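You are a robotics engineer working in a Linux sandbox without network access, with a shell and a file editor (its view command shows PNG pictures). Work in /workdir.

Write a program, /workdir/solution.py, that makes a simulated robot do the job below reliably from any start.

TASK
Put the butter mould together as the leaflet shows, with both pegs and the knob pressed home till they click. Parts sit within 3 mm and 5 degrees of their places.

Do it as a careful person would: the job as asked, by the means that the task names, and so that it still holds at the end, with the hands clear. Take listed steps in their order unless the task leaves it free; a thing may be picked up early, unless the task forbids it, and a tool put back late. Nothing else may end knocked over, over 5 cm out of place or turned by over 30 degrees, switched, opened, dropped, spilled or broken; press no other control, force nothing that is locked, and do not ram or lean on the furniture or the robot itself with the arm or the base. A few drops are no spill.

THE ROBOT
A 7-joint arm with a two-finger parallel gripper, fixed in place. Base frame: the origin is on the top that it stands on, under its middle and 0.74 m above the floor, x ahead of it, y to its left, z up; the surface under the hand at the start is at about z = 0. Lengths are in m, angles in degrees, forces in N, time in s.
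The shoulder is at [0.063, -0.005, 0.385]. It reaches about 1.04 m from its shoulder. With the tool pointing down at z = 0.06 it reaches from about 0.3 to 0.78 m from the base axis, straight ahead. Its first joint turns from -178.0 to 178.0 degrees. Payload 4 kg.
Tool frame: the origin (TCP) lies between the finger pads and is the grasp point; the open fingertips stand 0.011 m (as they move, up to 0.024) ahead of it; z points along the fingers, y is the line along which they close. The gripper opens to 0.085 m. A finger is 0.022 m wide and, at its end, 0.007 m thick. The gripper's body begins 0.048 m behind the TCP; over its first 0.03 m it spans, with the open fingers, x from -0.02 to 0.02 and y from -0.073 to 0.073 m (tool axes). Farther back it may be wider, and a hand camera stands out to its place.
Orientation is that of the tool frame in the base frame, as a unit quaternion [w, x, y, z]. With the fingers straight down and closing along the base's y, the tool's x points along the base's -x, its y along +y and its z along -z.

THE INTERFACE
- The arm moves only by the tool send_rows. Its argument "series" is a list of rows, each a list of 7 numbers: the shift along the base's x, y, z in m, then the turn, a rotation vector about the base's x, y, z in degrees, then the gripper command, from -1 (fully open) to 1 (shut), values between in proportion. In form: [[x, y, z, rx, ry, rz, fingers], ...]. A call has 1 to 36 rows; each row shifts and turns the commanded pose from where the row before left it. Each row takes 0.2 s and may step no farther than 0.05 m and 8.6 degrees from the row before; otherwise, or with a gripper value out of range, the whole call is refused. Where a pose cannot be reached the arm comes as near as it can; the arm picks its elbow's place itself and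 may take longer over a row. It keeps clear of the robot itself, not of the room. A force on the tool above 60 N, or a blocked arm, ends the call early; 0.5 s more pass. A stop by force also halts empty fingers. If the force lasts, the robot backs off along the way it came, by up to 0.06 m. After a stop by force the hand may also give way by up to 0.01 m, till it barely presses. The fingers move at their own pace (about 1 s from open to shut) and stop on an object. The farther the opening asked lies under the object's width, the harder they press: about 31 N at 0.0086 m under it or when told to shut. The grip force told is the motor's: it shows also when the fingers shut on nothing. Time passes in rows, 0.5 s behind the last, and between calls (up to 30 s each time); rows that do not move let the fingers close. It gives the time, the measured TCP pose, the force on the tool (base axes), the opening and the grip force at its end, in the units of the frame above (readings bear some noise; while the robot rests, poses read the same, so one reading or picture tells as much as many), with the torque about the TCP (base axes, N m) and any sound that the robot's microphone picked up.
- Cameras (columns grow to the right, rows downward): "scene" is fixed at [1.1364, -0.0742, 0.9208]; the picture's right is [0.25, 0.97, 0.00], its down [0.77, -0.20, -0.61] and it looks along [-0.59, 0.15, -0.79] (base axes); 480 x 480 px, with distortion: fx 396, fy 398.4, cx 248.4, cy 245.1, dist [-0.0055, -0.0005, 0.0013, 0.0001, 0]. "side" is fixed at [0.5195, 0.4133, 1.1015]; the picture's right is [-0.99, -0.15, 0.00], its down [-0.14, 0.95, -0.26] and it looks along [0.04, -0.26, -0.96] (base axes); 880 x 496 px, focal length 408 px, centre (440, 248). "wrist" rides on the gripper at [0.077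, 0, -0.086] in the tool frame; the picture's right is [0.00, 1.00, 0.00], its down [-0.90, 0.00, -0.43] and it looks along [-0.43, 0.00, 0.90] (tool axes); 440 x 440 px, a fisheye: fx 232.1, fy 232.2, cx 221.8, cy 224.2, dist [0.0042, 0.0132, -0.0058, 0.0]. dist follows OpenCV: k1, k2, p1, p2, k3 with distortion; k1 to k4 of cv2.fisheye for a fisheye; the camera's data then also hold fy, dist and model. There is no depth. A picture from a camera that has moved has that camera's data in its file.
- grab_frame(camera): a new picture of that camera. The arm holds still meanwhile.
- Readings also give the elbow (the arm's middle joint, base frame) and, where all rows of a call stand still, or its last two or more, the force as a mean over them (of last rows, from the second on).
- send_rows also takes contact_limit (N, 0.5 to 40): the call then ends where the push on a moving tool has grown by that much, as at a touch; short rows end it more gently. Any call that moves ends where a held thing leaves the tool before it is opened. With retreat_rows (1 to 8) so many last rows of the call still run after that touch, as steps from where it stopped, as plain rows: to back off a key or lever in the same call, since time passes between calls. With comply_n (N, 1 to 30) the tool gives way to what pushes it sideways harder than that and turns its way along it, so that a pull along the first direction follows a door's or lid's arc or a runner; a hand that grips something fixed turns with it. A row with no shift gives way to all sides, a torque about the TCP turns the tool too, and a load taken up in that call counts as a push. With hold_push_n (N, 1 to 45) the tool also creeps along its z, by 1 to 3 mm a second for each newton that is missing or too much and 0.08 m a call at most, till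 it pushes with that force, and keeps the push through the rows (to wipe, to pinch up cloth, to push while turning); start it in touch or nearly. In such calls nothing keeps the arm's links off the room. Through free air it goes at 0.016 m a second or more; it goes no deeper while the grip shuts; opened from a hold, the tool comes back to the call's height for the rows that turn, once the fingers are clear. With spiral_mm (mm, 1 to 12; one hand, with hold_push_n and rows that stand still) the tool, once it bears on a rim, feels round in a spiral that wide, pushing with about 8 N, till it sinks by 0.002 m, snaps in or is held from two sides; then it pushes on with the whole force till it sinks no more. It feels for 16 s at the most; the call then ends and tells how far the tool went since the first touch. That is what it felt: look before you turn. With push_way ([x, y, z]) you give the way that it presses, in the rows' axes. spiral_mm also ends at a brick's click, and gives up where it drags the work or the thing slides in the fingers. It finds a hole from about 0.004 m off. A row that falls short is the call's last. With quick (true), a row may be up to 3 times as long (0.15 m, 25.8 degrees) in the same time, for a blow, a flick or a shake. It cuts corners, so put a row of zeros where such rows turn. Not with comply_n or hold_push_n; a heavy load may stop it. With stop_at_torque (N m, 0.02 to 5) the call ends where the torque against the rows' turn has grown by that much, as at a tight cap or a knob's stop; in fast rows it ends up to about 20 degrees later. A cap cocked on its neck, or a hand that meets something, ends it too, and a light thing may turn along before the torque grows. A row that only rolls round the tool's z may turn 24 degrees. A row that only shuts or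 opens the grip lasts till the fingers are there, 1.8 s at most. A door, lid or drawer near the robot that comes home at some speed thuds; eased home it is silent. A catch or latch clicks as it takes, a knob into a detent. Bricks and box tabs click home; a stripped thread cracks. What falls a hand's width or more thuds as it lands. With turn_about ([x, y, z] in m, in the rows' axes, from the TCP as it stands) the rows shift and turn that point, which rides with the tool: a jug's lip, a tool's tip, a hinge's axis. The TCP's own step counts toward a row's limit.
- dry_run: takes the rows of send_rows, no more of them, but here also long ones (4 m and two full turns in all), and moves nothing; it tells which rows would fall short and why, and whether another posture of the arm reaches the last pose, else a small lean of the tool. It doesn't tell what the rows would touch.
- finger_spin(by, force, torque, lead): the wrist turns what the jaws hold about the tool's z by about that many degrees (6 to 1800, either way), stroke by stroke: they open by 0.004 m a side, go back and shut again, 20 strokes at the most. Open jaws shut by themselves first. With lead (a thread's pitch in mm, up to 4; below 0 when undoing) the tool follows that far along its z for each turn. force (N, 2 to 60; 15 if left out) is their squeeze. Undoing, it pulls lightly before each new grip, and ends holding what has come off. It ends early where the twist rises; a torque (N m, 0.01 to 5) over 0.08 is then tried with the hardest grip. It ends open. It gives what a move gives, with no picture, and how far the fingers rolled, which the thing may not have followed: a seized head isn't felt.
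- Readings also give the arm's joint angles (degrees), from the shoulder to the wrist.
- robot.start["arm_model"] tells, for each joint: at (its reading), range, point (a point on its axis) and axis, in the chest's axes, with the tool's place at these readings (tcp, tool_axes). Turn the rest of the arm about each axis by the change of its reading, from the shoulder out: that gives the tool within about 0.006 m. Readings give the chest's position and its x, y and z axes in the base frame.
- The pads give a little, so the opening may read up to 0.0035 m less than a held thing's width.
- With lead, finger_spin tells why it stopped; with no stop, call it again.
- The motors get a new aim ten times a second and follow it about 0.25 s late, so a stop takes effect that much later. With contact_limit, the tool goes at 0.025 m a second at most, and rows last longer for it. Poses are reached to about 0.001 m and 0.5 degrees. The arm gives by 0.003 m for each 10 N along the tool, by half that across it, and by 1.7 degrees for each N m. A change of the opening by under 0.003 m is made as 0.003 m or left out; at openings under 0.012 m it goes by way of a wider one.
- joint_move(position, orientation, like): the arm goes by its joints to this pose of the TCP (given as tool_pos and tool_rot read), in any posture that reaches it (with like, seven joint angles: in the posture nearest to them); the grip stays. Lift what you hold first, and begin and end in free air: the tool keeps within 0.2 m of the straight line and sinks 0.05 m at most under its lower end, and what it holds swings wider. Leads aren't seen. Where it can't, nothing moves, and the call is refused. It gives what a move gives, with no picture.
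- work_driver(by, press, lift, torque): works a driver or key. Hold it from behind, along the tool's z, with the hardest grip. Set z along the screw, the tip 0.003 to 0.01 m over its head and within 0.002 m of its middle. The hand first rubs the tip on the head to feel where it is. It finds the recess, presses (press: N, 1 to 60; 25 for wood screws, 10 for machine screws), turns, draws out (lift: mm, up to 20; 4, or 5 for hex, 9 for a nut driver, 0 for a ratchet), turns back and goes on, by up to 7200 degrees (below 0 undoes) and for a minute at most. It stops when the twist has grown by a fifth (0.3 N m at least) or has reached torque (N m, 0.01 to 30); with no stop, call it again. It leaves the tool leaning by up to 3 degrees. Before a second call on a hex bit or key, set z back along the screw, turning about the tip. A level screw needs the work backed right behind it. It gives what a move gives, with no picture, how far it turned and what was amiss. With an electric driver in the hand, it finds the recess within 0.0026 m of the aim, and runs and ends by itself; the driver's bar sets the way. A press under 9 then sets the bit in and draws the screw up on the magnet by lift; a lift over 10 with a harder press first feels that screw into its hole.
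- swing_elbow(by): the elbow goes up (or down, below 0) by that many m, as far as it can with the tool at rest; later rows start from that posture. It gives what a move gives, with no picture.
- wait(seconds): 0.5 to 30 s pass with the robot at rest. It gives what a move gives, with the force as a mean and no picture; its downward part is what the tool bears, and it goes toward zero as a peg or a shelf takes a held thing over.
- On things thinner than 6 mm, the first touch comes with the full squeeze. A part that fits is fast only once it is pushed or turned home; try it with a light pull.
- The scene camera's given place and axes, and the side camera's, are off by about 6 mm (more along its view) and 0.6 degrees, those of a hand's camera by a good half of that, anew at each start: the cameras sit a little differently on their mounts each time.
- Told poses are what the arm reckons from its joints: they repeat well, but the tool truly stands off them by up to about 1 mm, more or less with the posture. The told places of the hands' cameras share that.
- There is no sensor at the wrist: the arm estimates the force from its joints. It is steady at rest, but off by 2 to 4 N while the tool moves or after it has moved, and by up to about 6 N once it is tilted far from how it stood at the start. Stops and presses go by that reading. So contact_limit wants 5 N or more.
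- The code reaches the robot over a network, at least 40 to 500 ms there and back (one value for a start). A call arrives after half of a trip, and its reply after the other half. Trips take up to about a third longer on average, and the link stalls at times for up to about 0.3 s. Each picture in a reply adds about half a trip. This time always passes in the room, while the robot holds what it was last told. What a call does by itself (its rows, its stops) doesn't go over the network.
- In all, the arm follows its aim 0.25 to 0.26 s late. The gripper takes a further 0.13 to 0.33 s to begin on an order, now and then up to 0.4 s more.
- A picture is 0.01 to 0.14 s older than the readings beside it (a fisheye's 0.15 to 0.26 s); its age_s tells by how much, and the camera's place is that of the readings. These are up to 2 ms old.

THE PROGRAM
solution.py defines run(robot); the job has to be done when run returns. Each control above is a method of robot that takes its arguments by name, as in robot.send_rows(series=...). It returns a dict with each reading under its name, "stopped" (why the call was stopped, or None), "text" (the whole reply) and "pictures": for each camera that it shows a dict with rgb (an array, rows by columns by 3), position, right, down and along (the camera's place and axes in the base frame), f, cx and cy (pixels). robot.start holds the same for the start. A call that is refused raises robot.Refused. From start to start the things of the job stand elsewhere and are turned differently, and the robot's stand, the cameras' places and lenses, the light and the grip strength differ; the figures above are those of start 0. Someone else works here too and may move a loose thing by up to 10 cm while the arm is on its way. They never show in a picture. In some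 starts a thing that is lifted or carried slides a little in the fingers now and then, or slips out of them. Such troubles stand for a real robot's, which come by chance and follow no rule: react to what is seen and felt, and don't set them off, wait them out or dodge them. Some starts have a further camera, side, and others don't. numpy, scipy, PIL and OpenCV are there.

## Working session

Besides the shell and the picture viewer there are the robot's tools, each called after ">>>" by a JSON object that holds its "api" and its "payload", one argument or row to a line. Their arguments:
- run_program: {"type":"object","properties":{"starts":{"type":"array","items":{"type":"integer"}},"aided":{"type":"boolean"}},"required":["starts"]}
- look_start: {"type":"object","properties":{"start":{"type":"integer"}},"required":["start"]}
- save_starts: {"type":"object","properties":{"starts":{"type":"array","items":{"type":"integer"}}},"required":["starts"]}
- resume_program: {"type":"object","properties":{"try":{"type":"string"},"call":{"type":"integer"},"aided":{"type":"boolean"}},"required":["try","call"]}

Start 0 reads:
time_s: 0.0
tool_pos: [0.4659, -0.0518, 0.3449]
tool_rot: [0.0, -0.001, 1.0, 0.0]
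contact_force: [0.0, 0.0, 0.0]
torque: [0.0, 0.0, 0.0]
gripper_width: 0.0852
grasp_force: 0.2
joint angles: [29.7, 21.7, 51.4, 99.0, -18.1, 68.0, -153.4]
elbow: [0.2031, 0.0731, 0.7739]
chest position: [0.0001, -0.0, 0.3846]
chest axes: [[1.0, 0.0, 0.0], [0.0, 1.0, 0.0], [0.0, 0.0, 1.0]]
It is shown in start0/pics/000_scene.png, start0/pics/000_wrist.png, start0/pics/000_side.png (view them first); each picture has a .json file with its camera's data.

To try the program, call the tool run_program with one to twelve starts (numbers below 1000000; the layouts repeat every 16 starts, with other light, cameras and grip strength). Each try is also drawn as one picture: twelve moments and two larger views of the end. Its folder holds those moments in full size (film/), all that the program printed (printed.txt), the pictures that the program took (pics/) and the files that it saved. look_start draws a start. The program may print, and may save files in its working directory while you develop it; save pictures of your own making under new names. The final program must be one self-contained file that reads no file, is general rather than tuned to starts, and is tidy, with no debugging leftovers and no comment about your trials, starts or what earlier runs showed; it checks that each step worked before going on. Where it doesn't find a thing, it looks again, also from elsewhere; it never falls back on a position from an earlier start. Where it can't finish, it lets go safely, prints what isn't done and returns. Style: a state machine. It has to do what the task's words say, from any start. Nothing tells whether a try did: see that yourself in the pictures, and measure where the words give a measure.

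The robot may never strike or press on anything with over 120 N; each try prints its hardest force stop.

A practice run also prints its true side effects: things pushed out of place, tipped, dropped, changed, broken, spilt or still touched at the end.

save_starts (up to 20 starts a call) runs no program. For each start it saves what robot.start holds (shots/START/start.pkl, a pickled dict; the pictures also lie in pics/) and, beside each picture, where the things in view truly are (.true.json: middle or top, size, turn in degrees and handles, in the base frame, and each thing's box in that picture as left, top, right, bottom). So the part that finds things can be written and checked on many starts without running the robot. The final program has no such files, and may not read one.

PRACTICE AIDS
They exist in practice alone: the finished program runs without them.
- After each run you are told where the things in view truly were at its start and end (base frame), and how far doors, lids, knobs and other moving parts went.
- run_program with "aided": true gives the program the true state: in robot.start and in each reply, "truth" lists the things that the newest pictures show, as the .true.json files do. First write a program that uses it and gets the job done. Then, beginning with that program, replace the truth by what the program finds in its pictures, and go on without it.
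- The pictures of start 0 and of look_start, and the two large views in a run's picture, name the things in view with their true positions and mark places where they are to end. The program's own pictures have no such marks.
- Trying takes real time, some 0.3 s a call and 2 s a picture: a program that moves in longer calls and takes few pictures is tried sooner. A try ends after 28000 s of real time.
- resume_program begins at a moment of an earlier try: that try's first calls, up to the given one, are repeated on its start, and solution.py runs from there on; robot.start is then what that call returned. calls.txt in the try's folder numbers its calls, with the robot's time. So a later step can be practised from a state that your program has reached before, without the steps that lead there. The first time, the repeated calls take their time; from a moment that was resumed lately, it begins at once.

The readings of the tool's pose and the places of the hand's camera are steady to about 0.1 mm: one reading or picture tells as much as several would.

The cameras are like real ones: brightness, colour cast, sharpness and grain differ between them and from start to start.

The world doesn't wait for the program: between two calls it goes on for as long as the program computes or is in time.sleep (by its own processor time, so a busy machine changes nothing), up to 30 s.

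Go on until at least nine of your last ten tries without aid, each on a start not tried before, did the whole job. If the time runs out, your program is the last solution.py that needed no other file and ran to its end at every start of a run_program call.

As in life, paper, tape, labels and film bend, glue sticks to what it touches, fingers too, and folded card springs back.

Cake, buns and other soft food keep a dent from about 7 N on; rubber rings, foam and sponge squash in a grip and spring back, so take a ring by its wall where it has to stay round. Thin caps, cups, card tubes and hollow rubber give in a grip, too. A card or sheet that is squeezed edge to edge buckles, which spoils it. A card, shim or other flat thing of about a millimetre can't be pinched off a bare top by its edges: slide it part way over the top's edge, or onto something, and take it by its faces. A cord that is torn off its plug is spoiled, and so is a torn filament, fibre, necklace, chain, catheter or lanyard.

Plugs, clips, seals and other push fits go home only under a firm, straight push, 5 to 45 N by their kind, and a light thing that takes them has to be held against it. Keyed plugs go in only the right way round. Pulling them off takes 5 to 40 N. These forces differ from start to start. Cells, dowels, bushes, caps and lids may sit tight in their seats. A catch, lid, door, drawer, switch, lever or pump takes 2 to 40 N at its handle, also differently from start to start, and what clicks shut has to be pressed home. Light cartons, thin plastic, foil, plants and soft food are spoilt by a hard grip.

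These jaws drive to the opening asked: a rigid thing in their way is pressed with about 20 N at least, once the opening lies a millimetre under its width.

```bash
cd /workdir; ls -laR . | head -50; cat start0/pics/*.json; nproc; python3 -V; pip list 2>/dev/null
```

```text
.:
total 16
drwxr-xr-x  4 agent agent 4096 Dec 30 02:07 .
drwxr-xr-x 22 root  root  4096 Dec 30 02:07 ..
drwxr-xr-x  2 agent agent 4096 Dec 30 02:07 pics
drwxr-xr-x  3 agent agent 4096 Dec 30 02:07 start0

./pics:
total 8
drwxr-xr-x 2 agent agent 4096 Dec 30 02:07 .
drwxr-xr-x 4 agent agent 4096 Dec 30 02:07 ..

./start0:
total 12
drwxr-xr-x 3 agent agent 4096 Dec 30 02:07 .
drwxr-xr-x 4 agent agent 4096 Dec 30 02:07 ..
drwxr-xr-x 2 agent agent 4096 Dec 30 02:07 pics

./start0/pics:
total 1316
drwxr-xr-x 2 agent agent   4096 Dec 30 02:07 .
drwxr-xr-x 3 agent agent   4096 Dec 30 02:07 ..
-rw-r--r-- 1 agent agent    276 Jan  1  1970 000_scene.json
-rw-r--r-- 1 agent agent 353571 Jan  1  1970 000_scene.png
-rw-r--r-- 1 agent agent    199 Jan  1  1970 000_side.json
-rw-r--r-- 1 agent agent 634514 Jan  1  1970 000_side.png
-rw-r--r-- 1 agent agent    267 Jan  1  1970 000_wrist.json
-rw-r--r-- 1 agent agent 334298 Jan  1  1970 000_wrist.png
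{"position": [1.1364, -0.0742, 0.9208], "right": [0.2515, 0.9679, 0.0], "down": [0.7652, -0.1988, -0.6123], "along": [-0.5926, 0.154, -0.7906], "f": 396.0, "cx": 248.4, "cy": 245.1, "fy": 398.4, "dist": [-0.0055, -0.0005, 0.0013, 0.0001, 0], "model": "radial", "age_s": 0.049}{"position": [0.5195, 0.4133, 1.1015], "right": [-0.9891, -0.1475, 0.0], "down": [-0.1423, 0.9542, -0.2632], "along": [0.0388, -0.2603, -0.9647], "f": 407.9, "cx": 440.0, "cy": 248.0, "age_s": 0.042}{"position": [0.3892, -0.0511, 0.43], "right": [-0.0015, 1.0, 0.0002], "down": [0.9026, 0.0013, 0.4305], "along": [0.4305, 0.0008, -0.9026], "f": 232.1, "cx": 221.8, "cy": 224.2, "fy": 232.2, "dist": [0.0042, 0.0132, -0.0058, 0.0], "model": "fisheye", "age_s": 0.188}2
Python 3.13.15
```

View /workdir/start0/pics/000_scene.png

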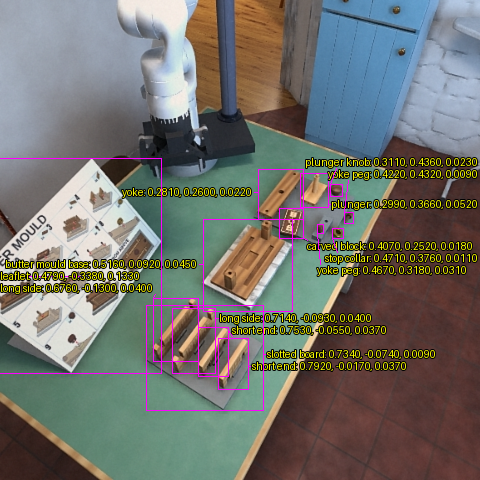

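View /workdir/start0/pics/000_wrist.png

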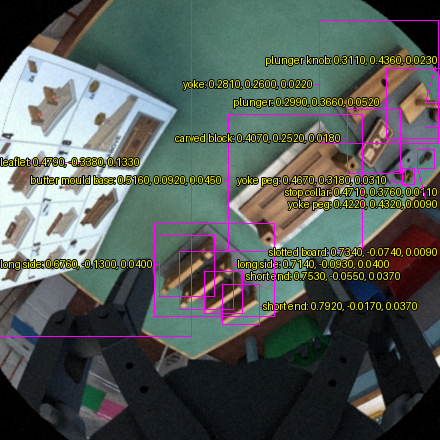

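View /workdir/start0/pics/000_side.png

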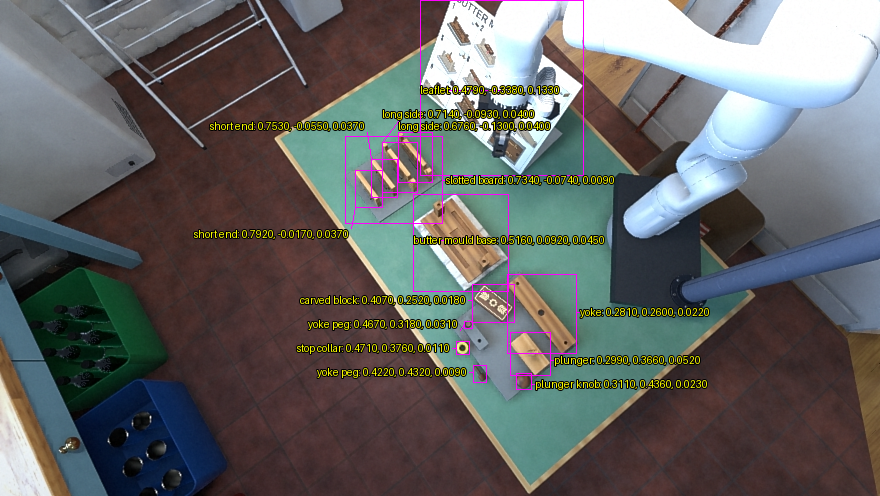

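>>> {"api": "save_starts", "payload": {
  "starts": [0,1,2,3,4,5,6,7,8,9,10,11,12,13,14,15]
}}

```text
shots/0: start.pkl, pics/000_scene.true.json, pics/000_wrist.true.json, pics/000_side.true.json
shots/1: start.pkl, pics/000_scene.true.json, pics/000_wrist.true.json, pics/000_side.true.json
shots/2: start.pkl, pics/000_scene.true.json, pics/000_wrist.true.json, pics/000_side.true.json
shots/3: start.pkl, pics/000_scene.true.json, pics/000_wrist.true.json, pics/000_side.true.json
shots/4: start.pkl, pics/000_scene.true.json, pics/000_wrist.true.json, pics/000_side.true.json
shots/5: start.pkl, pics/000_scene.true.json, pics/000_wrist.true.json, pics/000_side.true.json
shots/6: start.pkl, pics/000_scene.true.json, pics/000_wrist.true.json, pics/000_side.true.json
shots/7: start.pkl, pics/000_scene.true.json, pics/000_wrist.true.json, pics/000_side.true.json
shots/8: start.pkl, pics/000_scene.true.json, pics/000_wrist.true.json, pics/000_side.true.json
shots/9: start.pkl, pics/000_scene.true.json, pics/000_wrist.true.json, pics/000_side.true.json
shots/10: start.pkl, pics/000_scene.true.json, pics/000_wrist.true.json, pics/000_side.true.json
shots/11: start.pkl, pics/000_scene.true.json, pics/000_wrist.true.json, pics/000_side.true.json
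shots/12: start.pkl, pics/000_scene.true.json, pics/000_wrist.true.json, pics/000_side.true.json
shots/13: start.pkl, pics/000_scene.true.json, pics/000_wrist.true.json, pics/000_side.true.json
shots/14: start.pkl, pics/000_scene.true.json, pics/000_wrist.true.json, pics/000_side.true.json
shots/15: start.pkl, pics/000_scene.true.json, pics/000_wrist.true.json, pics/000_side.true.json
```

```bash
cd /workdir; ls -R shots/0 shots/1; for c in scene wrist side; do python3 -m json.tool --compact shots/0/pics/000_$c.true.json; echo; done; python3 - <<'E'
import pickle
s=pickle.load(open('shots/0/start.pkl','rb'))
for k,v in s.items():
    if k=='pictures':
        for c,p in v.items(): print(c,{a:(b.shape if a=='rgb' else b) for a,b in p.items()})
    else: print(k,repr(v))
E
```

```text
shots/0:
pics
start.pkl

shots/0/pics:
000_scene.json
000_scene.png
000_scene.true.json
000_side.json
000_side.png
000_side.true.json
000_wrist.json
000_wrist.png
000_wrist.true.json

shots/1:
pics
start.pkl

shots/1/pics:
000_scene.json
000_scene.png
000_scene.true.json
000_side.json
000_side.png
000_side.true.json
000_wrist.json
000_wrist.png
000_wrist.true.json
{"time_s":0.0,"things":[{"name":"butter mould base","centre":[0.516,0.092,0.045],"size":[0.24,0.15,0.09],"yaw":135.0,"tilt":0,"foot_top_z":[0.0,0.09],"box":[203,219,292,311]},{"name":"long side","centre":[0.676,-0.13,0.04],"size":[0.15,0.012,0.064],"yaw":134.0,"tilt":0,"foot_top_z":[0.008,0.072],"box":[153,298,198,361]},{"name":"short end","centre":[0.753,-0.055,0.037],"size":[0.104,0.012,0.058],"yaw":134.0,"tilt":0,"foot_top_z":[0.008,0.066],"box":[198,327,228,376]},{"name":"long side","centre":[0.714,-0.093,0.04],"size":[0.15,0.012,0.064],"yaw":134.0,"tilt":0,"foot_top_z":[0.008,0.072],"box":[172,308,215,373]},{"name":"short end","centre":[0.792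,-0.017,0.037],"size":[0.104,0.012,0.058],"yaw":134.0,"tilt":0,"foot_top_z":[0.008,0.066],"box":[218,338,248,389]},{"name":"carved block","centre":[0.407,0.252,0.018],"size":[0.099,0.051,0.02],"yaw":-30.0,"tilt":0,"foot_top_z":[0.008,0.028],"box":[279,208,303,238]},{"name":"plunger","centre":[0.299,0.366,0.052],"size":[0.099,0.051,0.087],"yaw":135.0,"tilt":0,"foot_top_z":[0.008,0.095],"box":[300,173,328,207]},{"name":"yoke","centre":[0.281,0.26,0.022],"size":[0.22,0.05,0.012],"yaw":135.0,"tilt":0,"foot_top_z":[0.016,0.028],"box":[258,169,303,219]},{"name":"stop collar","centre":[0.471,0.376,0.011],"size":[0.032,0.032,0.012],"yaw":-61.0,"tilt":21,"foot_top_z":[-0.002,0.024],"box":[332,228,343,238]},{"name":"yoke peg","centre":[0.467,0.318,0.031],"size":[0.018,0.018,0.045],"yaw":135.0,"tilt":0,"foot_top_z":[0.008,0.053],"box":[317,224,323,233]},{"name":"yoke peg","centre":[0.422,0.432,0.009],"size":[0.018,0.018,0.045],"yaw":-47.0,"tilt":90,"foot_top_z":[0.0,0.018],"box":[344,212,353,223]},{"name":"plunger knob","centre":[0.311,0.436,0.023],"size":[0.036,0.036,0.029],"yaw":-40.0,"tilt":0,"foot_top_z":[0.008,0.037],"box":[330,184,342,196]},{"name":"leaflet","centre":[0.479,-0.338,0.133],"size":[0.42,0.193,0.265],"yaw":143.0,"tilt":0,"foot_top_z":[0.0,0.265],"box":[-1,158,161,373]},{"name":"slotted board","centre":[0.734,-0.074,0.009],"size":[0.18,0.22,0.018],"yaw":134.0,"tilt":0,"foot_top_z":[0.0,0.018],"box":[146,305,263,410]}]}

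{"time_s":0.0,"things":[{"name":"butter mould base","centre":[0.516,0.092,0.045],"size":[0.24,0.15,0.09],"yaw":135.0,"tilt":0,"foot_top_z":[0.0,0.09],"box":[228,114,362,251]},{"name":"long side","centre":[0.676,-0.13,0.04],"size":[0.15,0.012,0.064],"yaw":134.0,"tilt":0,"foot_top_z":[0.008,0.072],"box":[159,235,214,296]},{"name":"short end","centre":[0.753,-0.055,0.037],"size":[0.104,0.012,0.058],"yaw":134.0,"tilt":0,"foot_top_z":[0.008,0.066],"box":[204,271,242,313]},{"name":"long side","centre":[0.714,-0.093,0.04],"size":[0.15,0.012,0.064],"yaw":134.0,"tilt":0,"foot_top_z":[0.008,0.072],"box":[179,251,233,309]},{"name":"short end","centre":[0.792,-0.017,0.037],"size":[0.104,0.012,0.058],"yaw":134.0,"tilt":0,"foot_top_z":[0.008,0.066],"box":[222,284,259,324]},{"name":"carved block","centre":[0.407,0.252,0.018],"size":[0.099,0.051,0.02],"yaw":-30.0,"tilt":0,"foot_top_z":[0.008,0.028],"box":[347,109,400,173]},{"name":"plunger","centre":[0.299,0.366,0.052],"size":[0.099,0.051,0.087],"yaw":135.0,"tilt":0,"foot_top_z":[0.008,0.095],"box":[386,68,451,138]},{"name":"yoke","centre":[0.281,0.26,0.022],"size":[0.22,0.05,0.012],"yaw":135.0,"tilt":0,"foot_top_z":[0.016,0.028],"box":[319,20,438,143]},{"name":"stop collar","centre":[0.471,0.376,0.011],"size":[0.032,0.032,0.012],"yaw":-61.0,"tilt":21,"foot_top_z":[-0.002,0.024],"box":[402,168,414,184]},{"name":"yoke peg","centre":[0.467,0.318,0.031],"size":[0.018,0.018,0.045],"yaw":135.0,"tilt":0,"foot_top_z":[0.008,0.053],"box":[393,171,405,182]},{"name":"yoke peg","centre":[0.422,0.432,0.009],"size":[0.018,0.018,0.045],"yaw":-47.0,"tilt":90,"foot_top_z":[0.0,0.018],"box":[417,149,434,168]},{"name":"plunger knob","centre":[0.311,0.436,0.023],"size":[0.036,0.036,0.029],"yaw":-40.0,"tilt":0,"foot_top_z":[0.008,0.037],"box":[425,102,446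,127]},{"name":"leaflet","centre":[0.479,-0.338,0.133],"size":[0.42,0.193,0.265],"yaw":143.0,"tilt":0,"foot_top_z":[0.0,0.265],"box":[-30,-17,191,336]},{"name":"slotted board","centre":[0.734,-0.074,0.009],"size":[0.18,0.22,0.018],"yaw":134.0,"tilt":0,"foot_top_z":[0.0,0.018],"box":[154,223,274,316]}]}

{"time_s":0.0,"things":[{"name":"butter mould base","centre":[0.516,0.092,0.045],"size":[0.24,0.15,0.09],"yaw":135.0,"tilt":0,"foot_top_z":[0.0,0.09],"box":[413,194,508,291]},{"name":"long side","centre":[0.676,-0.13,0.04],"size":[0.15,0.012,0.064],"yaw":134.0,"tilt":0,"foot_top_z":[0.008,0.072],"box":[398,132,432,182]},{"name":"short end","centre":[0.753,-0.055,0.037],"size":[0.104,0.012,0.058],"yaw":134.0,"tilt":0,"foot_top_z":[0.008,0.066],"box":[371,159,397,197]},{"name":"long side","centre":[0.714,-0.093,0.04],"size":[0.15,0.012,0.064],"yaw":134.0,"tilt":0,"foot_top_z":[0.008,0.072],"box":[382,142,417,192]},{"name":"short end","centre":[0.792,-0.017,0.037],"size":[0.104,0.012,0.058],"yaw":134.0,"tilt":0,"foot_top_z":[0.008,0.066],"box":[355,170,382,207]},{"name":"carved block","centre":[0.407,0.252,0.018],"size":[0.099,0.051,0.02],"yaw":-30.0,"tilt":0,"foot_top_z":[0.008,0.028],"box":[472,284,514,322]},{"name":"plunger","centre":[0.299,0.366,0.052],"size":[0.099,0.051,0.087],"yaw":135.0,"tilt":0,"foot_top_z":[0.008,0.095],"box":[510,332,550,375]},{"name":"yoke","centre":[0.281,0.26,0.022],"size":[0.22,0.05,0.012],"yaw":135.0,"tilt":0,"foot_top_z":[0.016,0.028],"box":[507,274,577,353]},{"name":"stop collar","centre":[0.471,0.376,0.011],"size":[0.032,0.032,0.012],"yaw":-61.0,"tilt":21,"foot_top_z":[-0.002,0.024],"box":[456,341,469,354]},{"name":"yoke peg","centre":[0.467,0.318,0.031],"size":[0.018,0.018,0.045],"yaw":135.0,"tilt":0,"foot_top_z":[0.008,0.053],"box":[464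,321,472,328]},{"name":"yoke peg","centre":[0.422,0.432,0.009],"size":[0.018,0.018,0.045],"yaw":-47.0,"tilt":90,"foot_top_z":[0.0,0.018],"box":[473,365,486,382]},{"name":"plunger knob","centre":[0.311,0.436,0.023],"size":[0.036,0.036,0.029],"yaw":-40.0,"tilt":0,"foot_top_z":[0.008,0.037],"box":[516,373,531,389]},{"name":"leaflet","centre":[0.479,-0.338,0.133],"size":[0.42,0.193,0.265],"yaw":143.0,"tilt":0,"foot_top_z":[0.0,0.265],"box":[420,0,583,175]},{"name":"slotted board","centre":[0.734,-0.074,0.009],"size":[0.18,0.22,0.018],"yaw":134.0,"tilt":0,"foot_top_z":[0.0,0.018],"box":[345,136,442,223]}]}

stopped None
text 'time_s: 0.0\ntool_pos: [0.4659, -0.0518, 0.3449]\ntool_rot: [0.0, -0.001, 1.0, 0.0]\ncontact_force: [0.0, 0.0, 0.0]\ntorque: [0.0, 0.0, 0.0]\ngripper_width: 0.0852\ngrasp_force: 0.2\njoint angles: [29.7, 21.7, 51.4, 99.0, -18.1, 68.0, -153.4]\nelbow: [0.2031, 0.0731, 0.7739]\nchest position: [0.0001, -0.0, 0.3846]\nchest axes: [[1.0, 0.0, 0.0], [0.0, 1.0, 0.0], [0.0, 0.0, 1.0]]'
time_s 0.0
tool_pos [0.4659, -0.0518, 0.3449]
tool_rot [0.0, -0.001, 1.0, 0.0]
contact_force [0.0, 0.0, 0.0]
torque [0.0, 0.0, 0.0]
gripper_width 0.0852
grasp_force 0.2
joint angles [29.7, 21.7, 51.4, 99.0, -18.1, 68.0, -153.4]
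elbow [0.2031, 0.0731, 0.7739]
chest position [0.0001, -0.0, 0.3846]
chest axes [[1.0, 0.0, 0.0], [0.0, 1.0, 0.0], [0.0, 0.0, 1.0]]
scene {'position': array([ 1.1364, -0.0742,  0.9208]), 'right': array([0.2515, 0.9679, 0.    ]), 'down': array([ 0.7652, -0.1988, -0.6123]), 'along': array([-0.5926,  0.154 , -0.7906]), 'f': 396.0, 'cx': 248.4, 'cy': 245.1, 'fy': 398.4, 'dist': array([-0.0055, -0.0005,  0.0013,  0.0001,  0.    ]), 'model': 'radial', 'age_s': 0.049, 'rgb': (480, 480, 3)}
wrist {'position': array([ 0.3892, -0.0511,  0.43  ]), 'right': array([-1.5e-03,  1.0e+00,  2.0e-04]), 'down': array([0.9026, 0.0013, 0.4305]), 'along': array([ 4.305e-01,  8.000e-04, -9.026e-01]), 'f': 232.1, 'cx': 221.8, 'cy': 224.2, 'fy': 232.2, 'dist': array([ 0.0042,  0.0132, -0.0058,  0.    ]), 'model': 'fisheye', 'age_s': 0.188, 'rgb': (440, 440, 3)}
side {'position': array([0.5195, 0.4133, 1.1015]), 'right': array([-0.9891, -0.1475,  0.    ]), 'down': array([-0.1423,  0.9542, -0.2632]), 'along': array([ 0.0388, -0.2603, -0.9647]), 'f': 407.9, 'cx': 440.0, 'cy': 248.0, 'age_s': 0.042, 'rgb': (496, 880, 3)}
arm_model {'at': [29.75, 21.74, 51.4, 99.03, -18.14, 68.04, -153.38], 'range': [[-175.0, 175.0], [-126.0, 126.0], [-175.0, 175.0], [2.0, 145.0], [-175.0, 175.0], [-117.0, 117.0], [-175.0, 175.0]], 'point': [[0.06, 0.0, -0.1283], [0.0627, -0.0047, 0.0], [0.1335, 0.0285, 0.1955], [0.2032, 0.0729, 0.389], [0.3781, -0.0079, 0.3092], [0.466, -0.0517, 0.2696], [0.466, -0.0516, 0.1021]], 'axis': [[0.0, 0.0, 1.0], [-0.4962, 0.8682, 0.0], [-0.3216, -0.1838, -0.9289], [0.3207, 0.9019, -0.2895], [-0.8294, 0.415, 0.374], [0.4471, 0.8945, -0.0008], [0.0005, 0.0007, 1.0]], 'slides': [False, False, False, False, False, False, False], 'tcp': [0.466, -0.0517, -0.0399], 'tool_axes': [[-1.0, -0.001, 0.0005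], [-0.001, 1.0, -0.0007], [-0.0005, -0.0007, -1.0]]}
```

```bash
cd /workdir; python3 - <<'E'
import pickle,json,numpy as np,cv2
for s in range(16):
    st=pickle.load(open(f'shots/{s}/start.pkl','rb'))
    T={}
    best=max((json.load(open(f'shots/{s}/pics/000_{c}.true.json'))['things'] for c in st['pictures']),key=len)
    print('START',s,st['tool_pos'],st['tool_rot'],{c:(p['rgb'].shape,np.round(p['position'],2).tolist(),p['f']) for c,p in st['pictures'].items()})
    for t in best: print('   ',t['name'],t['centre'],t['size'],t['yaw'],t['tilt'],t['foot_top_z'],[k for k in t if k not in('name','centre','size','yaw','tilt','foot_top_z','box')] or '')
ims=[cv2.imread(f'shots/{s}/pics/000_scene.png') for s in range(16)]
print([i.shape for i in ims])
E
```

```text
START 0 [0.4659, -0.0518, 0.3449] [0.0, -0.001, 1.0, 0.0] {'scene': ((480, 480, 3), [1.14, -0.07, 0.92], 396.0), 'wrist': ((440, 440, 3), [0.39, -0.05, 0.43], 232.1), 'side': ((496, 880, 3), [0.52, 0.41, 1.1], 407.9)}
    butter mould base [0.516, 0.092, 0.045] [0.24, 0.15, 0.09] 135.0 0 [0.0, 0.09] 
    long side [0.676, -0.13, 0.04] [0.15, 0.012, 0.064] 134.0 0 [0.008, 0.072] 
    short end [0.753, -0.055, 0.037] [0.104, 0.012, 0.058] 134.0 0 [0.008, 0.066] 
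    long side [0.714, -0.093, 0.04] [0.15, 0.012, 0.064] 134.0 0 [0.008, 0.072] 
    short end [0.792, -0.017, 0.037] [0.104, 0.012, 0.058] 134.0 0 [0.008, 0.066] 
    carved block [0.407, 0.252, 0.018] [0.099, 0.051, 0.02] -30.0 0 [0.008, 0.028] 
    plunger [0.299, 0.366, 0.052] [0.099, 0.051, 0.087] 135.0 0 [0.008, 0.095] 
    yoke [0.281, 0.26, 0.022] [0.22, 0.05, 0.012] 135.0 0 [0.016, 0.028] 
    stop collar [0.471, 0.376, 0.011] [0.032, 0.032, 0.012] -61.0 21 [-0.002, 0.024] 
    yoke peg [0.467, 0.318, 0.031] [0.018, 0.018, 0.045] 135.0 0 [0.008, 0.053] 
    yoke peg [0.422, 0.432, 0.009] [0.018, 0.018, 0.045] -47.0 90 [0.0, 0.018] 
    plunger knob [0.311, 0.436, 0.023] [0.036, 0.036, 0.029] -40.0 0 [0.008, 0.037] 
    leaflet [0.479, -0.338, 0.133] [0.42, 0.193, 0.265] 143.0 0 [0.0, 0.265] 
    slotted board [0.734, -0.074, 0.009] [0.18, 0.22, 0.018] 134.0 0 [0.0, 0.018] 
START 1 [0.4431, 0.2577, 0.3215] [0.0, 0.0, 1.0, 0.0] {'scene': ((480, 480, 3), [1.31, 0.01, 0.78], 359.2), 'wrist': ((440, 440, 3), [0.37, 0.26, 0.41], 232.1), 'side': ((496, 880, 3), [0.49, 0.49, 1.12], 396.4)}
    butter mould base [0.524, 0.105, 0.045] [0.24, 0.15, 0.09] 138.0 0 [0.0, 0.09] 
    long side [0.684, -0.12, 0.04] [0.15, 0.012, 0.064] 135.0 0 [0.008, 0.072] 
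    short end [0.761, -0.044, 0.037] [0.104, 0.012, 0.058] 135.0 0 [0.008, 0.066] 
    long side [0.722, -0.082, 0.04] [0.15, 0.012, 0.064] 135.0 0 [0.008, 0.072] 
    short end [0.799, -0.006, 0.037] [0.104, 0.012, 0.058] 135.0 0 [0.008, 0.066] 
    carved block [0.41, 0.296, 0.018] [0.099, 0.051, 0.02] 147.0 0 [0.008, 0.028] 
    plunger [0.267, 0.439, 0.05] [0.099, 0.051, 0.087] -37.0 8 [0.0, 0.1] 
    yoke [0.281, 0.26, 0.022] [0.22, 0.05, 0.012] 135.0 0 [0.016, 0.028] 
    stop collar [0.354, 0.378, 0.014] [0.032, 0.032, 0.012] -114.0 0 [0.008, 0.02] 
    yoke peg [0.443, 0.458, 0.009] [0.018, 0.018, 0.045] -146.0 90 [-0.004, 0.022] 
    yoke peg [0.485, 0.347, 0.017] [0.018, 0.018, 0.045] -2.0 90 [0.008, 0.026] 
    plunger knob [0.362, 0.495, 0.015] [0.036, 0.036, 0.029] -65.0 0 [0.0, 0.029] 
    butter board [0.343, 0.322, 0.013] [0.24, 0.24, 0.026] 135.0 0 [0.0, 0.026] 
START 2 [0.3574, 0.4068, 0.35] [0.0, -0.001, 1.0, 0.0] {'scene': ((480, 480, 3), [1.4, 0.0, 0.71], 371.6), 'wrist': ((440, 440, 3), [0.28, 0.41, 0.44], 232.1), 'side': ((496, 880, 3), [0.93, 0.15, 1.13], 602.2)}
    butter mould base [0.516, 0.021, 0.045] [0.24, 0.15, 0.09] 135.0 0 [0.0, 0.09] 
    long side [0.697, -0.213, 0.04] [0.15, 0.012, 0.064] 141.0 0 [0.008, 0.072] 
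    short end [0.765, -0.129, 0.037] [0.104, 0.012, 0.058] 141.0 0 [0.008, 0.066] 
    long side [0.731, -0.171, 0.04] [0.15, 0.012, 0.064] 141.0 0 [0.008, 0.072] 
    short end [0.798, -0.087, 0.037] [0.104, 0.012, 0.058] 141.0 0 [0.008, 0.066] 
    carved block [0.402, 0.199, 0.018] [0.099, 0.051, 0.02] -127.0 0 [0.008, 0.028] 
    plunger [0.158, 0.319, 0.044] [0.099, 0.051, 0.087] 130.0 0 [0.0, 0.087] 
    yoke [0.281, 0.189, 0.022] [0.22, 0.05, 0.012] 135.0 0 [0.016, 0.028] 
    stop collar [0.331, 0.24, 0.014] [0.032, 0.032, 0.012] -78.0 0 [0.008, 0.02] 
    yoke peg [0.434, 0.351, 0.011] [0.018, 0.018, 0.045] 56.0 67 [-0.006, 0.029] 
    yoke peg [0.481, 0.27, 0.017] [0.018, 0.018, 0.045] 140.0 90 [0.008, 0.026] 
    plunger knob [0.314, 0.428, 0.015] [0.036, 0.036, 0.029] 117.0 0 [0.0, 0.029] 
    butter board [0.343, 0.251, 0.013] [0.24, 0.24, 0.026] 135.0 0 [0.0, 0.026] 
START 3 [0.5211, -0.0143, 0.3117] [0.0, 0.0, 1.0, 0.001] {'scene': ((480, 480, 3), [1.18, -0.35, 0.75], 460.2), 'wrist': ((440, 440, 3), [0.44, -0.01, 0.4], 232.1), 'side': ((496, 880, 3), [0.85, 0.09, 1.13], 621.9)}
    butter mould base [0.539, 0.126, 0.045] [0.24, 0.15, 0.09] 129.0 0 [0.0, 0.09] 
    long side [0.66, -0.124, 0.04] [0.15, 0.012, 0.064] 135.0 0 [0.008, 0.072] 
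    short end [0.737, -0.048, 0.037] [0.104, 0.012, 0.058] 135.0 0 [0.008, 0.066] 
    long side [0.699, -0.086, 0.04] [0.15, 0.012, 0.064] 135.0 0 [0.008, 0.072] 
    short end [0.775, -0.01, 0.037] [0.104, 0.012, 0.058] 135.0 0 [0.008, 0.066] 
    carved block [0.387, 0.278, 0.018] [0.099, 0.051, 0.02] 135.0 0 [0.008, 0.028] 
    plunger [0.299, 0.366, 0.052] [0.099, 0.051, 0.087] 135.0 0 [0.008, 0.095] 
    yoke [0.281, 0.26, 0.022] [0.22, 0.05, 0.012] 135.0 0 [0.016, 0.028] 
    stop collar [0.364, 0.402, 0.014] [0.032, 0.032, 0.012] -121.0 0 [0.008, 0.02] 
    yoke peg [0.429, 0.306, 0.017] [0.018, 0.018, 0.045] -77.0 90 [0.008, 0.026] 
    yoke peg [0.503, 0.373, 0.009] [0.018, 0.018, 0.045] 75.0 90 [0.0, 0.018] 
    plunger knob [0.251, 0.491, 0.015] [0.036, 0.036, 0.029] 77.0 0 [0.0, 0.029] 
    slotted board [0.718, -0.067, 0.009] [0.18, 0.22, 0.018] 135.0 0 [0.0, 0.018] 
    leaflet [0.472, -0.326, 0.133] [0.42, 0.193, 0.265] 135.0 0 [0.0, 0.265] 
START 4 [0.4481, 0.2979, 0.2948] [0.0, -0.001, 1.0, 0.0] {'scene': ((480, 480, 3), [1.19, 0.17, 0.9], 391.8), 'wrist': ((440, 440, 3), [0.37, 0.3, 0.38], 232.1), 'side': ((496, 880, 3), [0.61, 0.51, 1.11], 486.2)}
    butter mould base [0.468, 0.122, 0.045] [0.24, 0.15, 0.09] -134.0 0 [0.0, 0.09] 
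    long side [0.651, -0.141, 0.04] [0.15, 0.012, 0.064] 132.0 0 [0.008, 0.072] 
    short end [0.731, -0.069, 0.037] [0.104, 0.012, 0.058] 132.0 0 [0.008, 0.066] 
    long side [0.691, -0.105, 0.04] [0.15, 0.012, 0.064] 132.0 0 [0.008, 0.072] 
    short end [0.771, -0.033, 0.037] [0.104, 0.012, 0.058] 132.0 0 [0.008, 0.066] 
    carved block [0.385, 0.255, 0.018] [0.099, 0.051, 0.02] 130.0 0 [0.008, 0.028] 
    plunger [0.264, 0.33, 0.052] [0.099, 0.051, 0.087] 135.0 0 [0.008, 0.095] 
    yoke [0.245, 0.224, 0.022] [0.22, 0.05, 0.012] 135.0 0 [0.016, 0.028] 
    stop collar [0.402, 0.397, 0.006] [0.032, 0.032, 0.012] 128.0 0 [0.0, 0.012] 
    yoke peg [0.474, 0.317, 0.009] [0.018, 0.018, 0.045] 143.0 90 [0.0, 0.018] 
    yoke peg [0.396, 0.318, 0.031] [0.018, 0.018, 0.045] 135.0 0 [0.008, 0.053] 
    plunger knob [0.206, 0.444, 0.015] [0.036, 0.036, 0.029] 48.0 0 [0.0, 0.029] 
    butter board [0.308, 0.286, 0.013] [0.24, 0.24, 0.026] 135.0 0 [0.0, 0.026] 
START 5 [0.4935, -0.2282, 0.3539] [0.0, 0.0, 1.0, 0.0] {'scene': ((480, 480, 3), [0.33, 0.74, 0.83], 458.2), 'wrist': ((440, 440, 3), [0.42, -0.23, 0.44], 232.1), 'side': ((496, 880, 3), [0.73, 0.35, 1.04], 533.4)}
    butter mould base [0.553, 0.064, 0.045] [0.24, 0.15, 0.09] 135.0 0 [0.0, 0.09] 
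    long side [0.713, -0.16, 0.04] [0.15, 0.012, 0.064] 135.0 0 [0.008, 0.072] 
    short end [0.789, -0.083, 0.037] [0.104, 0.012, 0.058] 135.0 0 [0.008, 0.066] 
    long side [0.751, -0.121, 0.04] [0.15, 0.012, 0.064] 135.0 0 [0.008, 0.072] 
    short end [0.827, -0.045, 0.037] [0.104, 0.012, 0.058] 135.0 0 [0.008, 0.066] 
    carved block [0.422, 0.243, 0.018] [0.099, 0.051, 0.02] 135.0 0 [0.008, 0.028] 
    plunger [0.334, 0.33, 0.052] [0.099, 0.051, 0.087] 135.0 0 [0.008, 0.095] 
    yoke [0.316, 0.224, 0.022] [0.22, 0.05, 0.012] 135.0 0 [0.016, 0.028] 
    stop collar [0.524, 0.345, 0.006] [0.032, 0.032, 0.012] 180.0 0 [0.0, 0.012] 
    yoke peg [0.502, 0.283, 0.031] [0.018, 0.018, 0.045] 135.0 0 [0.008, 0.053] 
    yoke peg [0.452, 0.416, 0.009] [0.018, 0.018, 0.045] -95.0 90 [0.0, 0.018] 
    plunger knob [0.3, 0.445, 0.015] [0.036, 0.036, 0.029] 110.0 0 [0.0, 0.029] 
    leaflet [0.411, -0.326, 0.133] [0.42, 0.193, 0.265] 150.0 0 [0.0, 0.265] 
START 6 [0.4565, -0.2993, 0.3588] [0.0, 0.0, 1.0, 0.0] {'scene': ((480, 480, 3), [0.39, 0.94, 0.65], 505.8), 'wrist': ((440, 440, 3), [0.38, -0.3, 0.44], 232.1), 'side': ((496, 880, 3), [0.54, 0.37, 1.12], 442.3)}
    butter mould base [0.536, 0.064, 0.045] [0.24, 0.15, 0.09] 138.0 0 [0.0, 0.09] 
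    long side [0.7, -0.196, 0.04] [0.15, 0.012, 0.064] 136.0 0 [0.008, 0.072] 
    short end [0.776, -0.119, 0.037] [0.104, 0.012, 0.058] 136.0 0 [0.008, 0.066] 
    long side [0.738, -0.158, 0.04] [0.15, 0.012, 0.064] 136.0 0 [0.008, 0.072] 
    short end [0.813, -0.08, 0.037] [0.104, 0.012, 0.058] 136.0 0 [0.008, 0.066] 
    carved block [0.387, 0.207, 0.018] [0.099, 0.051, 0.02] 135.0 0 [0.008, 0.028] 
    plunger [0.299, 0.295, 0.052] [0.099, 0.051, 0.087] 135.0 0 [0.008, 0.095] 
    yoke [0.251, 0.238, 0.022] [0.22, 0.05, 0.012] 138.0 0 [0.016, 0.028] 
    stop collar [0.406, 0.378, 0.01] [0.032, 0.032, 0.012] -23.0 16 [-0.001, 0.022] 
    yoke peg [0.404, 0.279, 0.017] [0.018, 0.018, 0.045] 44.0 90 [0.006, 0.027] 
    yoke peg [0.428, 0.319, 0.017] [0.018, 0.018, 0.045] 96.0 90 [0.006, 0.027] 
    plunger knob [0.215, 0.378, 0.015] [0.036, 0.036, 0.029] -173.0 0 [0.0, 0.029] 
    leaflet [0.41, -0.376, 0.133] [0.42, 0.193, 0.265] 139.0 0 [0.0, 0.265] 
START 7 [0.5455, -0.1353, 0.3458] [0.0, 0.0, 1.0, 0.0] {'scene': ((480, 480, 3), [1.18, -0.32, 0.71], 427.2), 'wrist': ((440, 440, 3), [0.47, -0.14, 0.43], 232.1), 'side': ((496, 880, 3), [0.64, 0.42, 1.18], 589.4)}
    butter mould base [0.478, 0.156, 0.045] [0.24, 0.15, 0.09] 134.0 0 [0.0, 0.09] 
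    long side [0.66, -0.092, 0.04] [0.15, 0.012, 0.064] 123.0 0 [0.008, 0.072] 
    short end [0.751, -0.034, 0.037] [0.104, 0.012, 0.058] 123.0 0 [0.008, 0.066] 
    long side [0.706, -0.063, 0.04] [0.15, 0.012, 0.064] 123.0 0 [0.008, 0.072] 
    short end [0.796, -0.004, 0.037] [0.104, 0.012, 0.058] 123.0 0 [0.008, 0.066] 
    carved block [0.332, 0.347, 0.018] [0.099, 0.051, 0.02] -124.0 0 [0.008, 0.028] 
    plunger [0.261, 0.566, 0.044] [0.099, 0.051, 0.087] -159.0 0 [0.0, 0.087] 
    yoke [0.245, 0.295, 0.022] [0.22, 0.05, 0.012] 135.0 0 [0.016, 0.028] 
    stop collar [0.26, 0.38, 0.014] [0.032, 0.032, 0.012] -97.0 0 [0.008, 0.02] 
    yoke peg [0.415, 0.442, 0.009] [0.018, 0.018, 0.045] -38.0 90 [0.0, 0.018] 
    yoke peg [0.421, 0.404, 0.017] [0.018, 0.018, 0.045] 137.0 90 [0.008, 0.026] 
    plunger knob [0.221, 0.431, 0.023] [0.036, 0.036, 0.029] -173.0 0 [0.008, 0.037] 
    leaflet [0.412, -0.283, 0.133] [0.42, 0.193, 0.265] 136.0 0 [0.0, 0.265] 
    slotted board [0.728, -0.048, 0.009] [0.18, 0.22, 0.018] 123.0 0 [0.0, 0.018] 
START 8 [0.4138, 0.1327, 0.2703] [0.001, 0.0, 1.0, 0.001] {'scene': ((480, 480, 3), [1.3, -0.16, 0.74], 387.1), 'wrist': ((440, 440, 3), [0.34, 0.13, 0.36], 232.1), 'side': ((496, 880, 3), [0.89, 0.22, 1.08], 681.4)}
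    butter mould base [0.532, 0.04, 0.045] [0.24, 0.15, 0.09] 133.0 0 [0.0, 0.09] 
    long side [0.694, -0.206, 0.04] [0.15, 0.012, 0.064] 131.0 0 [0.008, 0.072] 
    short end [0.776, -0.135, 0.037] [0.104, 0.012, 0.058] 131.0 0 [0.008, 0.066] 
    long side [0.735, -0.17, 0.04] [0.15, 0.012, 0.064] 131.0 0 [0.008, 0.072] 
    short end [0.817, -0.099, 0.037] [0.104, 0.012, 0.058] 131.0 0 [0.008, 0.066] 
    carved block [0.415, 0.199, 0.018] [0.099, 0.051, 0.02] 130.0 0 [0.008, 0.028] 
    plunger [0.299, 0.295, 0.052] [0.099, 0.051, 0.087] 135.0 0 [0.008, 0.095] 
    yoke [0.281, 0.189, 0.022] [0.22, 0.05, 0.012] 135.0 0 [0.016, 0.028] 
    stop collar [0.423, 0.365, 0.006] [0.032, 0.032, 0.012] 66.0 0 [0.0, 0.012] 
    yoke peg [0.453, 0.315, 0.011] [0.018, 0.018, 0.045] 13.0 98 [-0.004, 0.027] 
    yoke peg [0.588, 0.294, 0.009] [0.018, 0.018, 0.045] 180.0 90 [-0.003, 0.021] 
    plunger knob [0.34, 0.415, 0.023] [0.036, 0.036, 0.029] 124.0 0 [0.008, 0.037] 
    butter board [0.343, 0.251, 0.013] [0.24, 0.24, 0.026] 135.0 0 [0.0, 0.026] 
START 9 [0.3708, 0.218, 0.2893] [0.0, 0.0, 1.0, 0.0] {'scene': ((480, 480, 3), [1.2, -0.0, 0.91], 358.5), 'wrist': ((440, 440, 3), [0.29, 0.22, 0.37], 232.1), 'side': ((496, 880, 3), [0.58, 0.39, 1.12], 403.3)}
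    butter mould base [0.516, -0.05, 0.045] [0.24, 0.15, 0.09] 135.0 0 [0.0, 0.09] 
    long side [0.702, -0.269, 0.04] [0.15, 0.012, 0.064] 128.0 0 [0.008, 0.072] 
    short end [0.787, -0.202, 0.037] [0.104, 0.012, 0.058] 128.0 0 [0.008, 0.066] 
    long side [0.745, -0.235, 0.04] [0.15, 0.012, 0.064] 128.0 0 [0.008, 0.072] 
    short end [0.829, -0.169, 0.037] [0.104, 0.012, 0.058] 128.0 0 [0.008, 0.066] 
    carved block [0.38, 0.16, 0.018] [0.099, 0.051, 0.02] 175.0 0 [0.008, 0.028] 
    plunger [0.263, 0.358, 0.044] [0.099, 0.051, 0.087] 139.0 0 [0.0, 0.087] 
    yoke [0.281, 0.118, 0.022] [0.22, 0.05, 0.012] 135.0 0 [0.016, 0.028] 
    stop collar [0.455, 0.242, 0.013] [0.032, 0.032, 0.012] 146.0 31 [-0.002, 0.028] 
    yoke peg [0.509, 0.183, 0.012] [0.018, 0.018, 0.045] 14.0 101 [-0.003, 0.027] 
    yoke peg [0.409, 0.342, 0.009] [0.018, 0.018, 0.045] -93.0 90 [-0.002, 0.019] 
    plunger knob [0.386, 0.369, 0.015] [0.036, 0.036, 0.029] -150.0 0 [0.0, 0.029] 
    butter board [0.343, 0.18, 0.013] [0.24, 0.24, 0.026] 135.0 0 [0.0, 0.026] 
START 10 [0.3664, -0.2198, 0.298] [0.0, 0.0, 1.0, 0.0] {'scene': ((480, 480, 3), [0.5, 0.83, 0.92], 518.1), 'wrist': ((440, 440, 3), [0.29, -0.22, 0.38], 232.1), 'side': ((496, 880, 3), [0.88, 0.13, 1.14], 607.0)}
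    butter mould base [0.522, 0.037, 0.045] [0.24, 0.15, 0.09] 129.0 0 [0.0, 0.09] 
    long side [0.691, -0.18, 0.04] [0.15, 0.012, 0.064] 128.0 0 [0.008, 0.072] 
    short end [0.777, -0.114, 0.037] [0.104, 0.012, 0.058] 128.0 0 [0.008, 0.066] 
    long side [0.734, -0.147, 0.04] [0.15, 0.012, 0.064] 128.0 0 [0.008, 0.072] 
    short end [0.819, -0.08, 0.037] [0.104, 0.012, 0.058] 128.0 0 [0.008, 0.066] 
    carved block [0.387, 0.207, 0.018] [0.099, 0.051, 0.02] 135.0 0 [0.008, 0.028] 
    plunger [0.255, 0.409, 0.044] [0.099, 0.051, 0.087] 26.0 0 [0.0, 0.087] 
    yoke [0.281, 0.189, 0.022] [0.22, 0.05, 0.012] 135.0 0 [0.016, 0.028] 
    stop collar [0.388, 0.356, 0.014] [0.032, 0.032, 0.012] 47.0 0 [0.008, 0.02] 
    yoke peg [0.575, 0.311, 0.009] [0.018, 0.018, 0.045] 21.0 90 [-0.003, 0.021] 
    yoke peg [0.402, 0.288, 0.017] [0.018, 0.018, 0.045] 57.0 90 [0.008, 0.026] 
    plunger knob [0.305, 0.301, 0.023] [0.036, 0.036, 0.029] -28.0 0 [0.008, 0.037] 
    leaflet [0.408, -0.383, 0.133] [0.42, 0.193, 0.265] 130.0 0 [0.0, 0.265] 
START 11 [0.4598, -0.0017, 0.3368] [0.0, 0.0, 1.0, 0.0] {'scene': ((480, 480, 3), [1.14, 0.21, 0.9], 374.3), 'wrist': ((440, 440, 3), [0.38, -0.0, 0.42], 232.1), 'side': ((496, 880, 3), [0.48, 0.47, 1.12], 392.0)}
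    butter mould base [0.482, 0.149, 0.045] [0.24, 0.15, 0.09] 140.0 0 [0.0, 0.09] 
    long side [0.676, -0.094, 0.04] [0.15, 0.012, 0.064] 140.0 0 [0.008, 0.072] 
    short end [0.745, -0.012, 0.037] [0.104, 0.012, 0.058] 140.0 0 [0.008, 0.066] 
    long side [0.71, -0.053, 0.04] [0.15, 0.012, 0.064] 140.0 0 [0.008, 0.072] 
    short end [0.78, 0.03, 0.037] [0.104, 0.012, 0.058] 140.0 0 [0.008, 0.066] 
    carved block [0.349, 0.319, 0.018] [0.099, 0.051, 0.02] 134.0 0 [0.008, 0.028] 
    plunger [0.182, 0.483, 0.044] [0.099, 0.051, 0.087] -134.0 0 [0.0, 0.087] 
    yoke [0.243, 0.303, 0.022] [0.22, 0.05, 0.012] 134.0 0 [0.016, 0.028] 
    stop collar [0.348, 0.405, 0.014] [0.032, 0.032, 0.012] 32.0 0 [0.008, 0.02] 
    yoke peg [0.429, 0.358, 0.031] [0.018, 0.018, 0.045] 134.0 0 [0.008, 0.053] 
    yoke peg [0.51, 0.421, 0.009] [0.018, 0.018, 0.045] 22.0 90 [-0.002, 0.02] 
    plunger knob [0.333, 0.468, 0.023] [0.036, 0.036, 0.029] -125.0 0 [0.008, 0.037] 
    leaflet [0.389, -0.256, 0.133] [0.42, 0.193, 0.265] 139.0 0 [0.0, 0.265] 
    slotted board [0.728, -0.032, 0.009] [0.18, 0.22, 0.018] 140.0 0 [0.0, 0.018] 
START 12 [0.5202, 0.1213, 0.2531] [0.001, 0.0, 1.0, 0.0] {'scene': ((480, 480, 3), [-0.07, 0.9, 0.71], 476.4), 'wrist': ((440, 440, 3), [0.44, 0.12, 0.34], 232.1), 'side': ((496, 880, 3), [0.55, 0.54, 1.14], 404.5)}
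    butter mould base [0.481, 0.127, 0.045] [0.24, 0.15, 0.09] 135.0 0 [0.0, 0.09] 
    long side [0.65, -0.09, 0.04] [0.15, 0.012, 0.064] 128.0 0 [0.008, 0.072] 
    short end [0.735, -0.023, 0.037] [0.104, 0.012, 0.058] 128.0 0 [0.008, 0.066] 
    long side [0.693, -0.057, 0.04] [0.15, 0.012, 0.064] 128.0 0 [0.008, 0.072] 
    short end [0.778, 0.01, 0.037] [0.104, 0.012, 0.058] 128.0 0 [0.008, 0.066] 
    carved block [0.378, 0.306, 0.018] [0.099, 0.051, 0.02] 165.0 0 [0.008, 0.028] 
    plunger [0.252, 0.562, 0.044] [0.099, 0.051, 0.087] -158.0 0 [0.0, 0.087] 
    yoke [0.245, 0.295, 0.022] [0.22, 0.05, 0.012] 135.0 0 [0.016, 0.028] 
    stop collar [0.374, 0.489, 0.006] [0.032, 0.032, 0.012] 41.0 0 [0.0, 0.012] 
    yoke peg [0.447, 0.394, 0.017] [0.018, 0.018, 0.045] 18.0 90 [0.008, 0.026] 
    yoke peg [0.406, 0.435, 0.011] [0.018, 0.018, 0.045] -32.0 98 [-0.003, 0.025] 
    plunger knob [0.093, 0.393, 0.015] [0.036, 0.036, 0.029] -80.0 0 [0.0, 0.029] 
    slotted board [0.714, -0.04, 0.009] [0.18, 0.22, 0.018] 128.0 0 [0.0, 0.018] 
    butter board [0.308, 0.357, 0.013] [0.24, 0.24, 0.026] 135.0 0 [0.0, 0.026] 
    leaflet [0.355, -0.259, 0.133] [0.42, 0.193, 0.265] 148.0 0 [0.0, 0.265] 
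START 13 [0.2685, 0.3541, 0.2773] [0.0, 0.0, 1.0, 0.001] {'scene': ((480, 480, 3), [1.03, -0.09, 0.88], 399.8), 'wrist': ((440, 440, 3), [0.19, 0.35, 0.36], 232.1), 'side': ((496, 880, 3), [0.69, 0.36, 1.11], 681.4)}
    butter mould base [0.428, 0.168, 0.045] [0.24, 0.15, 0.09] 135.0 0 [0.0, 0.09] 
    long side [0.587, -0.105, 0.04] [0.15, 0.012, 0.064] 141.0 0 [0.008, 0.072] 
    short end [0.654, -0.02, 0.037] [0.104, 0.012, 0.058] 141.0 0 [0.008, 0.066] 
    long side [0.62, -0.063, 0.04] [0.15, 0.012, 0.064] 141.0 0 [0.008, 0.072] 
    short end [0.688, 0.022, 0.037] [0.104, 0.012, 0.058] 141.0 0 [0.008, 0.066] 
    carved block [0.281, 0.313, 0.018] [0.099, 0.051, 0.02] 135.0 0 [0.008, 0.028] 
    plunger [0.193, 0.401, 0.052] [0.099, 0.051, 0.087] 135.0 0 [0.008, 0.095] 
    yoke [0.175, 0.295, 0.022] [0.22, 0.05, 0.012] 135.0 0 [0.016, 0.028] 
    stop collar [0.322, 0.473, 0.006] [0.032, 0.032, 0.012] -142.0 0 [0.0, 0.012] 
    yoke peg [0.296, 0.392, 0.017] [0.018, 0.018, 0.045] 69.0 90 [0.008, 0.026] 
    yoke peg [0.35, 0.4, 0.017] [0.018, 0.018, 0.045] 139.0 90 [0.008, 0.026] 
    plunger knob [0.155, 0.536, 0.015] [0.036, 0.036, 0.029] -146.0 0 [0.0, 0.029] 
    butter board [0.237, 0.357, 0.013] [0.24, 0.24, 0.026] 135.0 0 [0.0, 0.026] 
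START 14 [0.4913, 0.1144, 0.2942] [0.0, 0.0, 1.0, 0.0] {'scene': ((480, 480, 3), [0.36, 0.98, 0.73], 532.9), 'wrist': ((440, 440, 3), [0.41, 0.11, 0.38], 232.1), 'side': ((496, 880, 3), [0.8, 0.24, 1.13], 653.2)}
    butter mould base [0.441, 0.099, 0.045] [0.24, 0.15, 0.09] 53.0 0 [0.0, 0.09] 
    long side [0.698, -0.118, 0.04] [0.15, 0.012, 0.064] 128.0 0 [0.008, 0.072] 
    short end [0.783, -0.052, 0.037] [0.104, 0.012, 0.058] 128.0 0 [0.008, 0.066] 
    long side [0.741, -0.085, 0.04] [0.15, 0.012, 0.064] 128.0 0 [0.008, 0.072] 
    short end [0.826, -0.018, 0.037] [0.104, 0.012, 0.058] 128.0 0 [0.008, 0.066] 
    carved block [0.387, 0.278, 0.018] [0.099, 0.051, 0.02] 135.0 0 [0.008, 0.028] 
    plunger [0.245, 0.416, 0.05] [0.099, 0.051, 0.087] -40.0 8 [0.0, 0.1] 
    yoke [0.281, 0.26, 0.022] [0.22, 0.05, 0.012] 135.0 0 [0.016, 0.028] 
    stop collar [0.516, 0.339, 0.01] [0.032, 0.032, 0.012] -124.0 16 [-0.001, 0.021] 
    yoke peg [0.422, 0.449, 0.009] [0.018, 0.018, 0.045] -25.0 90 [-0.002, 0.02] 
    yoke peg [0.425, 0.422, 0.011] [0.018, 0.018, 0.045] 98.0 97 [-0.002, 0.024] 
    plunger knob [0.314, 0.524, 0.015] [0.036, 0.036, 0.029] 6.0 0 [0.0, 0.029] 
    butter board [0.343, 0.322, 0.013] [0.24, 0.24, 0.026] 135.0 0 [0.0, 0.026] 
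    slotted board [0.762, -0.068, 0.009] [0.18, 0.22, 0.018] 128.0 0 [0.0, 0.018] 
START 15 [0.3231, 0.4355, 0.2672] [0.0, 0.001, 1.0, 0.0] {'scene': ((480, 480, 3), [0.95, -0.27, 0.98], 425.8), 'wrist': ((440, 440, 3), [0.25, 0.44, 0.35], 232.1), 'side': ((496, 880, 3), [0.47, 0.03, 1.22], 484.2)}
    butter mould base [0.42, 0.132, 0.045] [0.24, 0.15, 0.09] -134.0 0 [0.0, 0.09] 
    long side [0.599, -0.165, 0.04] [0.15, 0.012, 0.064] 140.0 0 [0.008, 0.072] 
    short end [0.668, -0.082, 0.037] [0.104, 0.012, 0.058] 140.0 0 [0.008, 0.066] 
    long side [0.634, -0.124, 0.04] [0.15, 0.012, 0.064] 140.0 0 [0.008, 0.072] 
    short end [0.703, -0.041, 0.037] [0.104, 0.012, 0.058] 140.0 0 [0.008, 0.066] 
    carved block [0.287, 0.238, 0.018] [0.099, 0.051, 0.02] 133.0 0 [0.008, 0.028] 
    plunger [0.156, 0.468, 0.044] [0.099, 0.051, 0.087] 29.0 0 [0.0, 0.087] 
    yoke [0.18, 0.223, 0.022] [0.22, 0.05, 0.012] 133.0 0 [0.016, 0.028] 
    stop collar [0.336, 0.356, 0.014] [0.032, 0.032, 0.012] 41.0 0 [0.008, 0.02] 
    yoke peg [0.218, 0.291, 0.017] [0.018, 0.018, 0.045] 132.0 90 [0.008, 0.026] 
    yoke peg [0.258, 0.332, 0.017] [0.018, 0.018, 0.045] 20.0 90 [0.008, 0.026] 
    plunger knob [0.239, 0.479, 0.018] [0.036, 0.036, 0.029] 41.0 90 [-0.003, 0.039] 
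    butter board [0.244, 0.283, 0.013] [0.24, 0.24, 0.026] 133.0 0 [0.0, 0.026] 
[(480, 480, 3), (480, 480, 3), (480, 480, 3), (480, 480, 3), (480, 480, 3), (480, 480, 3), (480, 480, 3), (480, 480, 3), (480, 480, 3), (480, 480, 3), (480, 480, 3), (480, 480, 3), (480, 480, 3), (480, 480, 3), (480, 480, 3), (480, 480, 3)]
```

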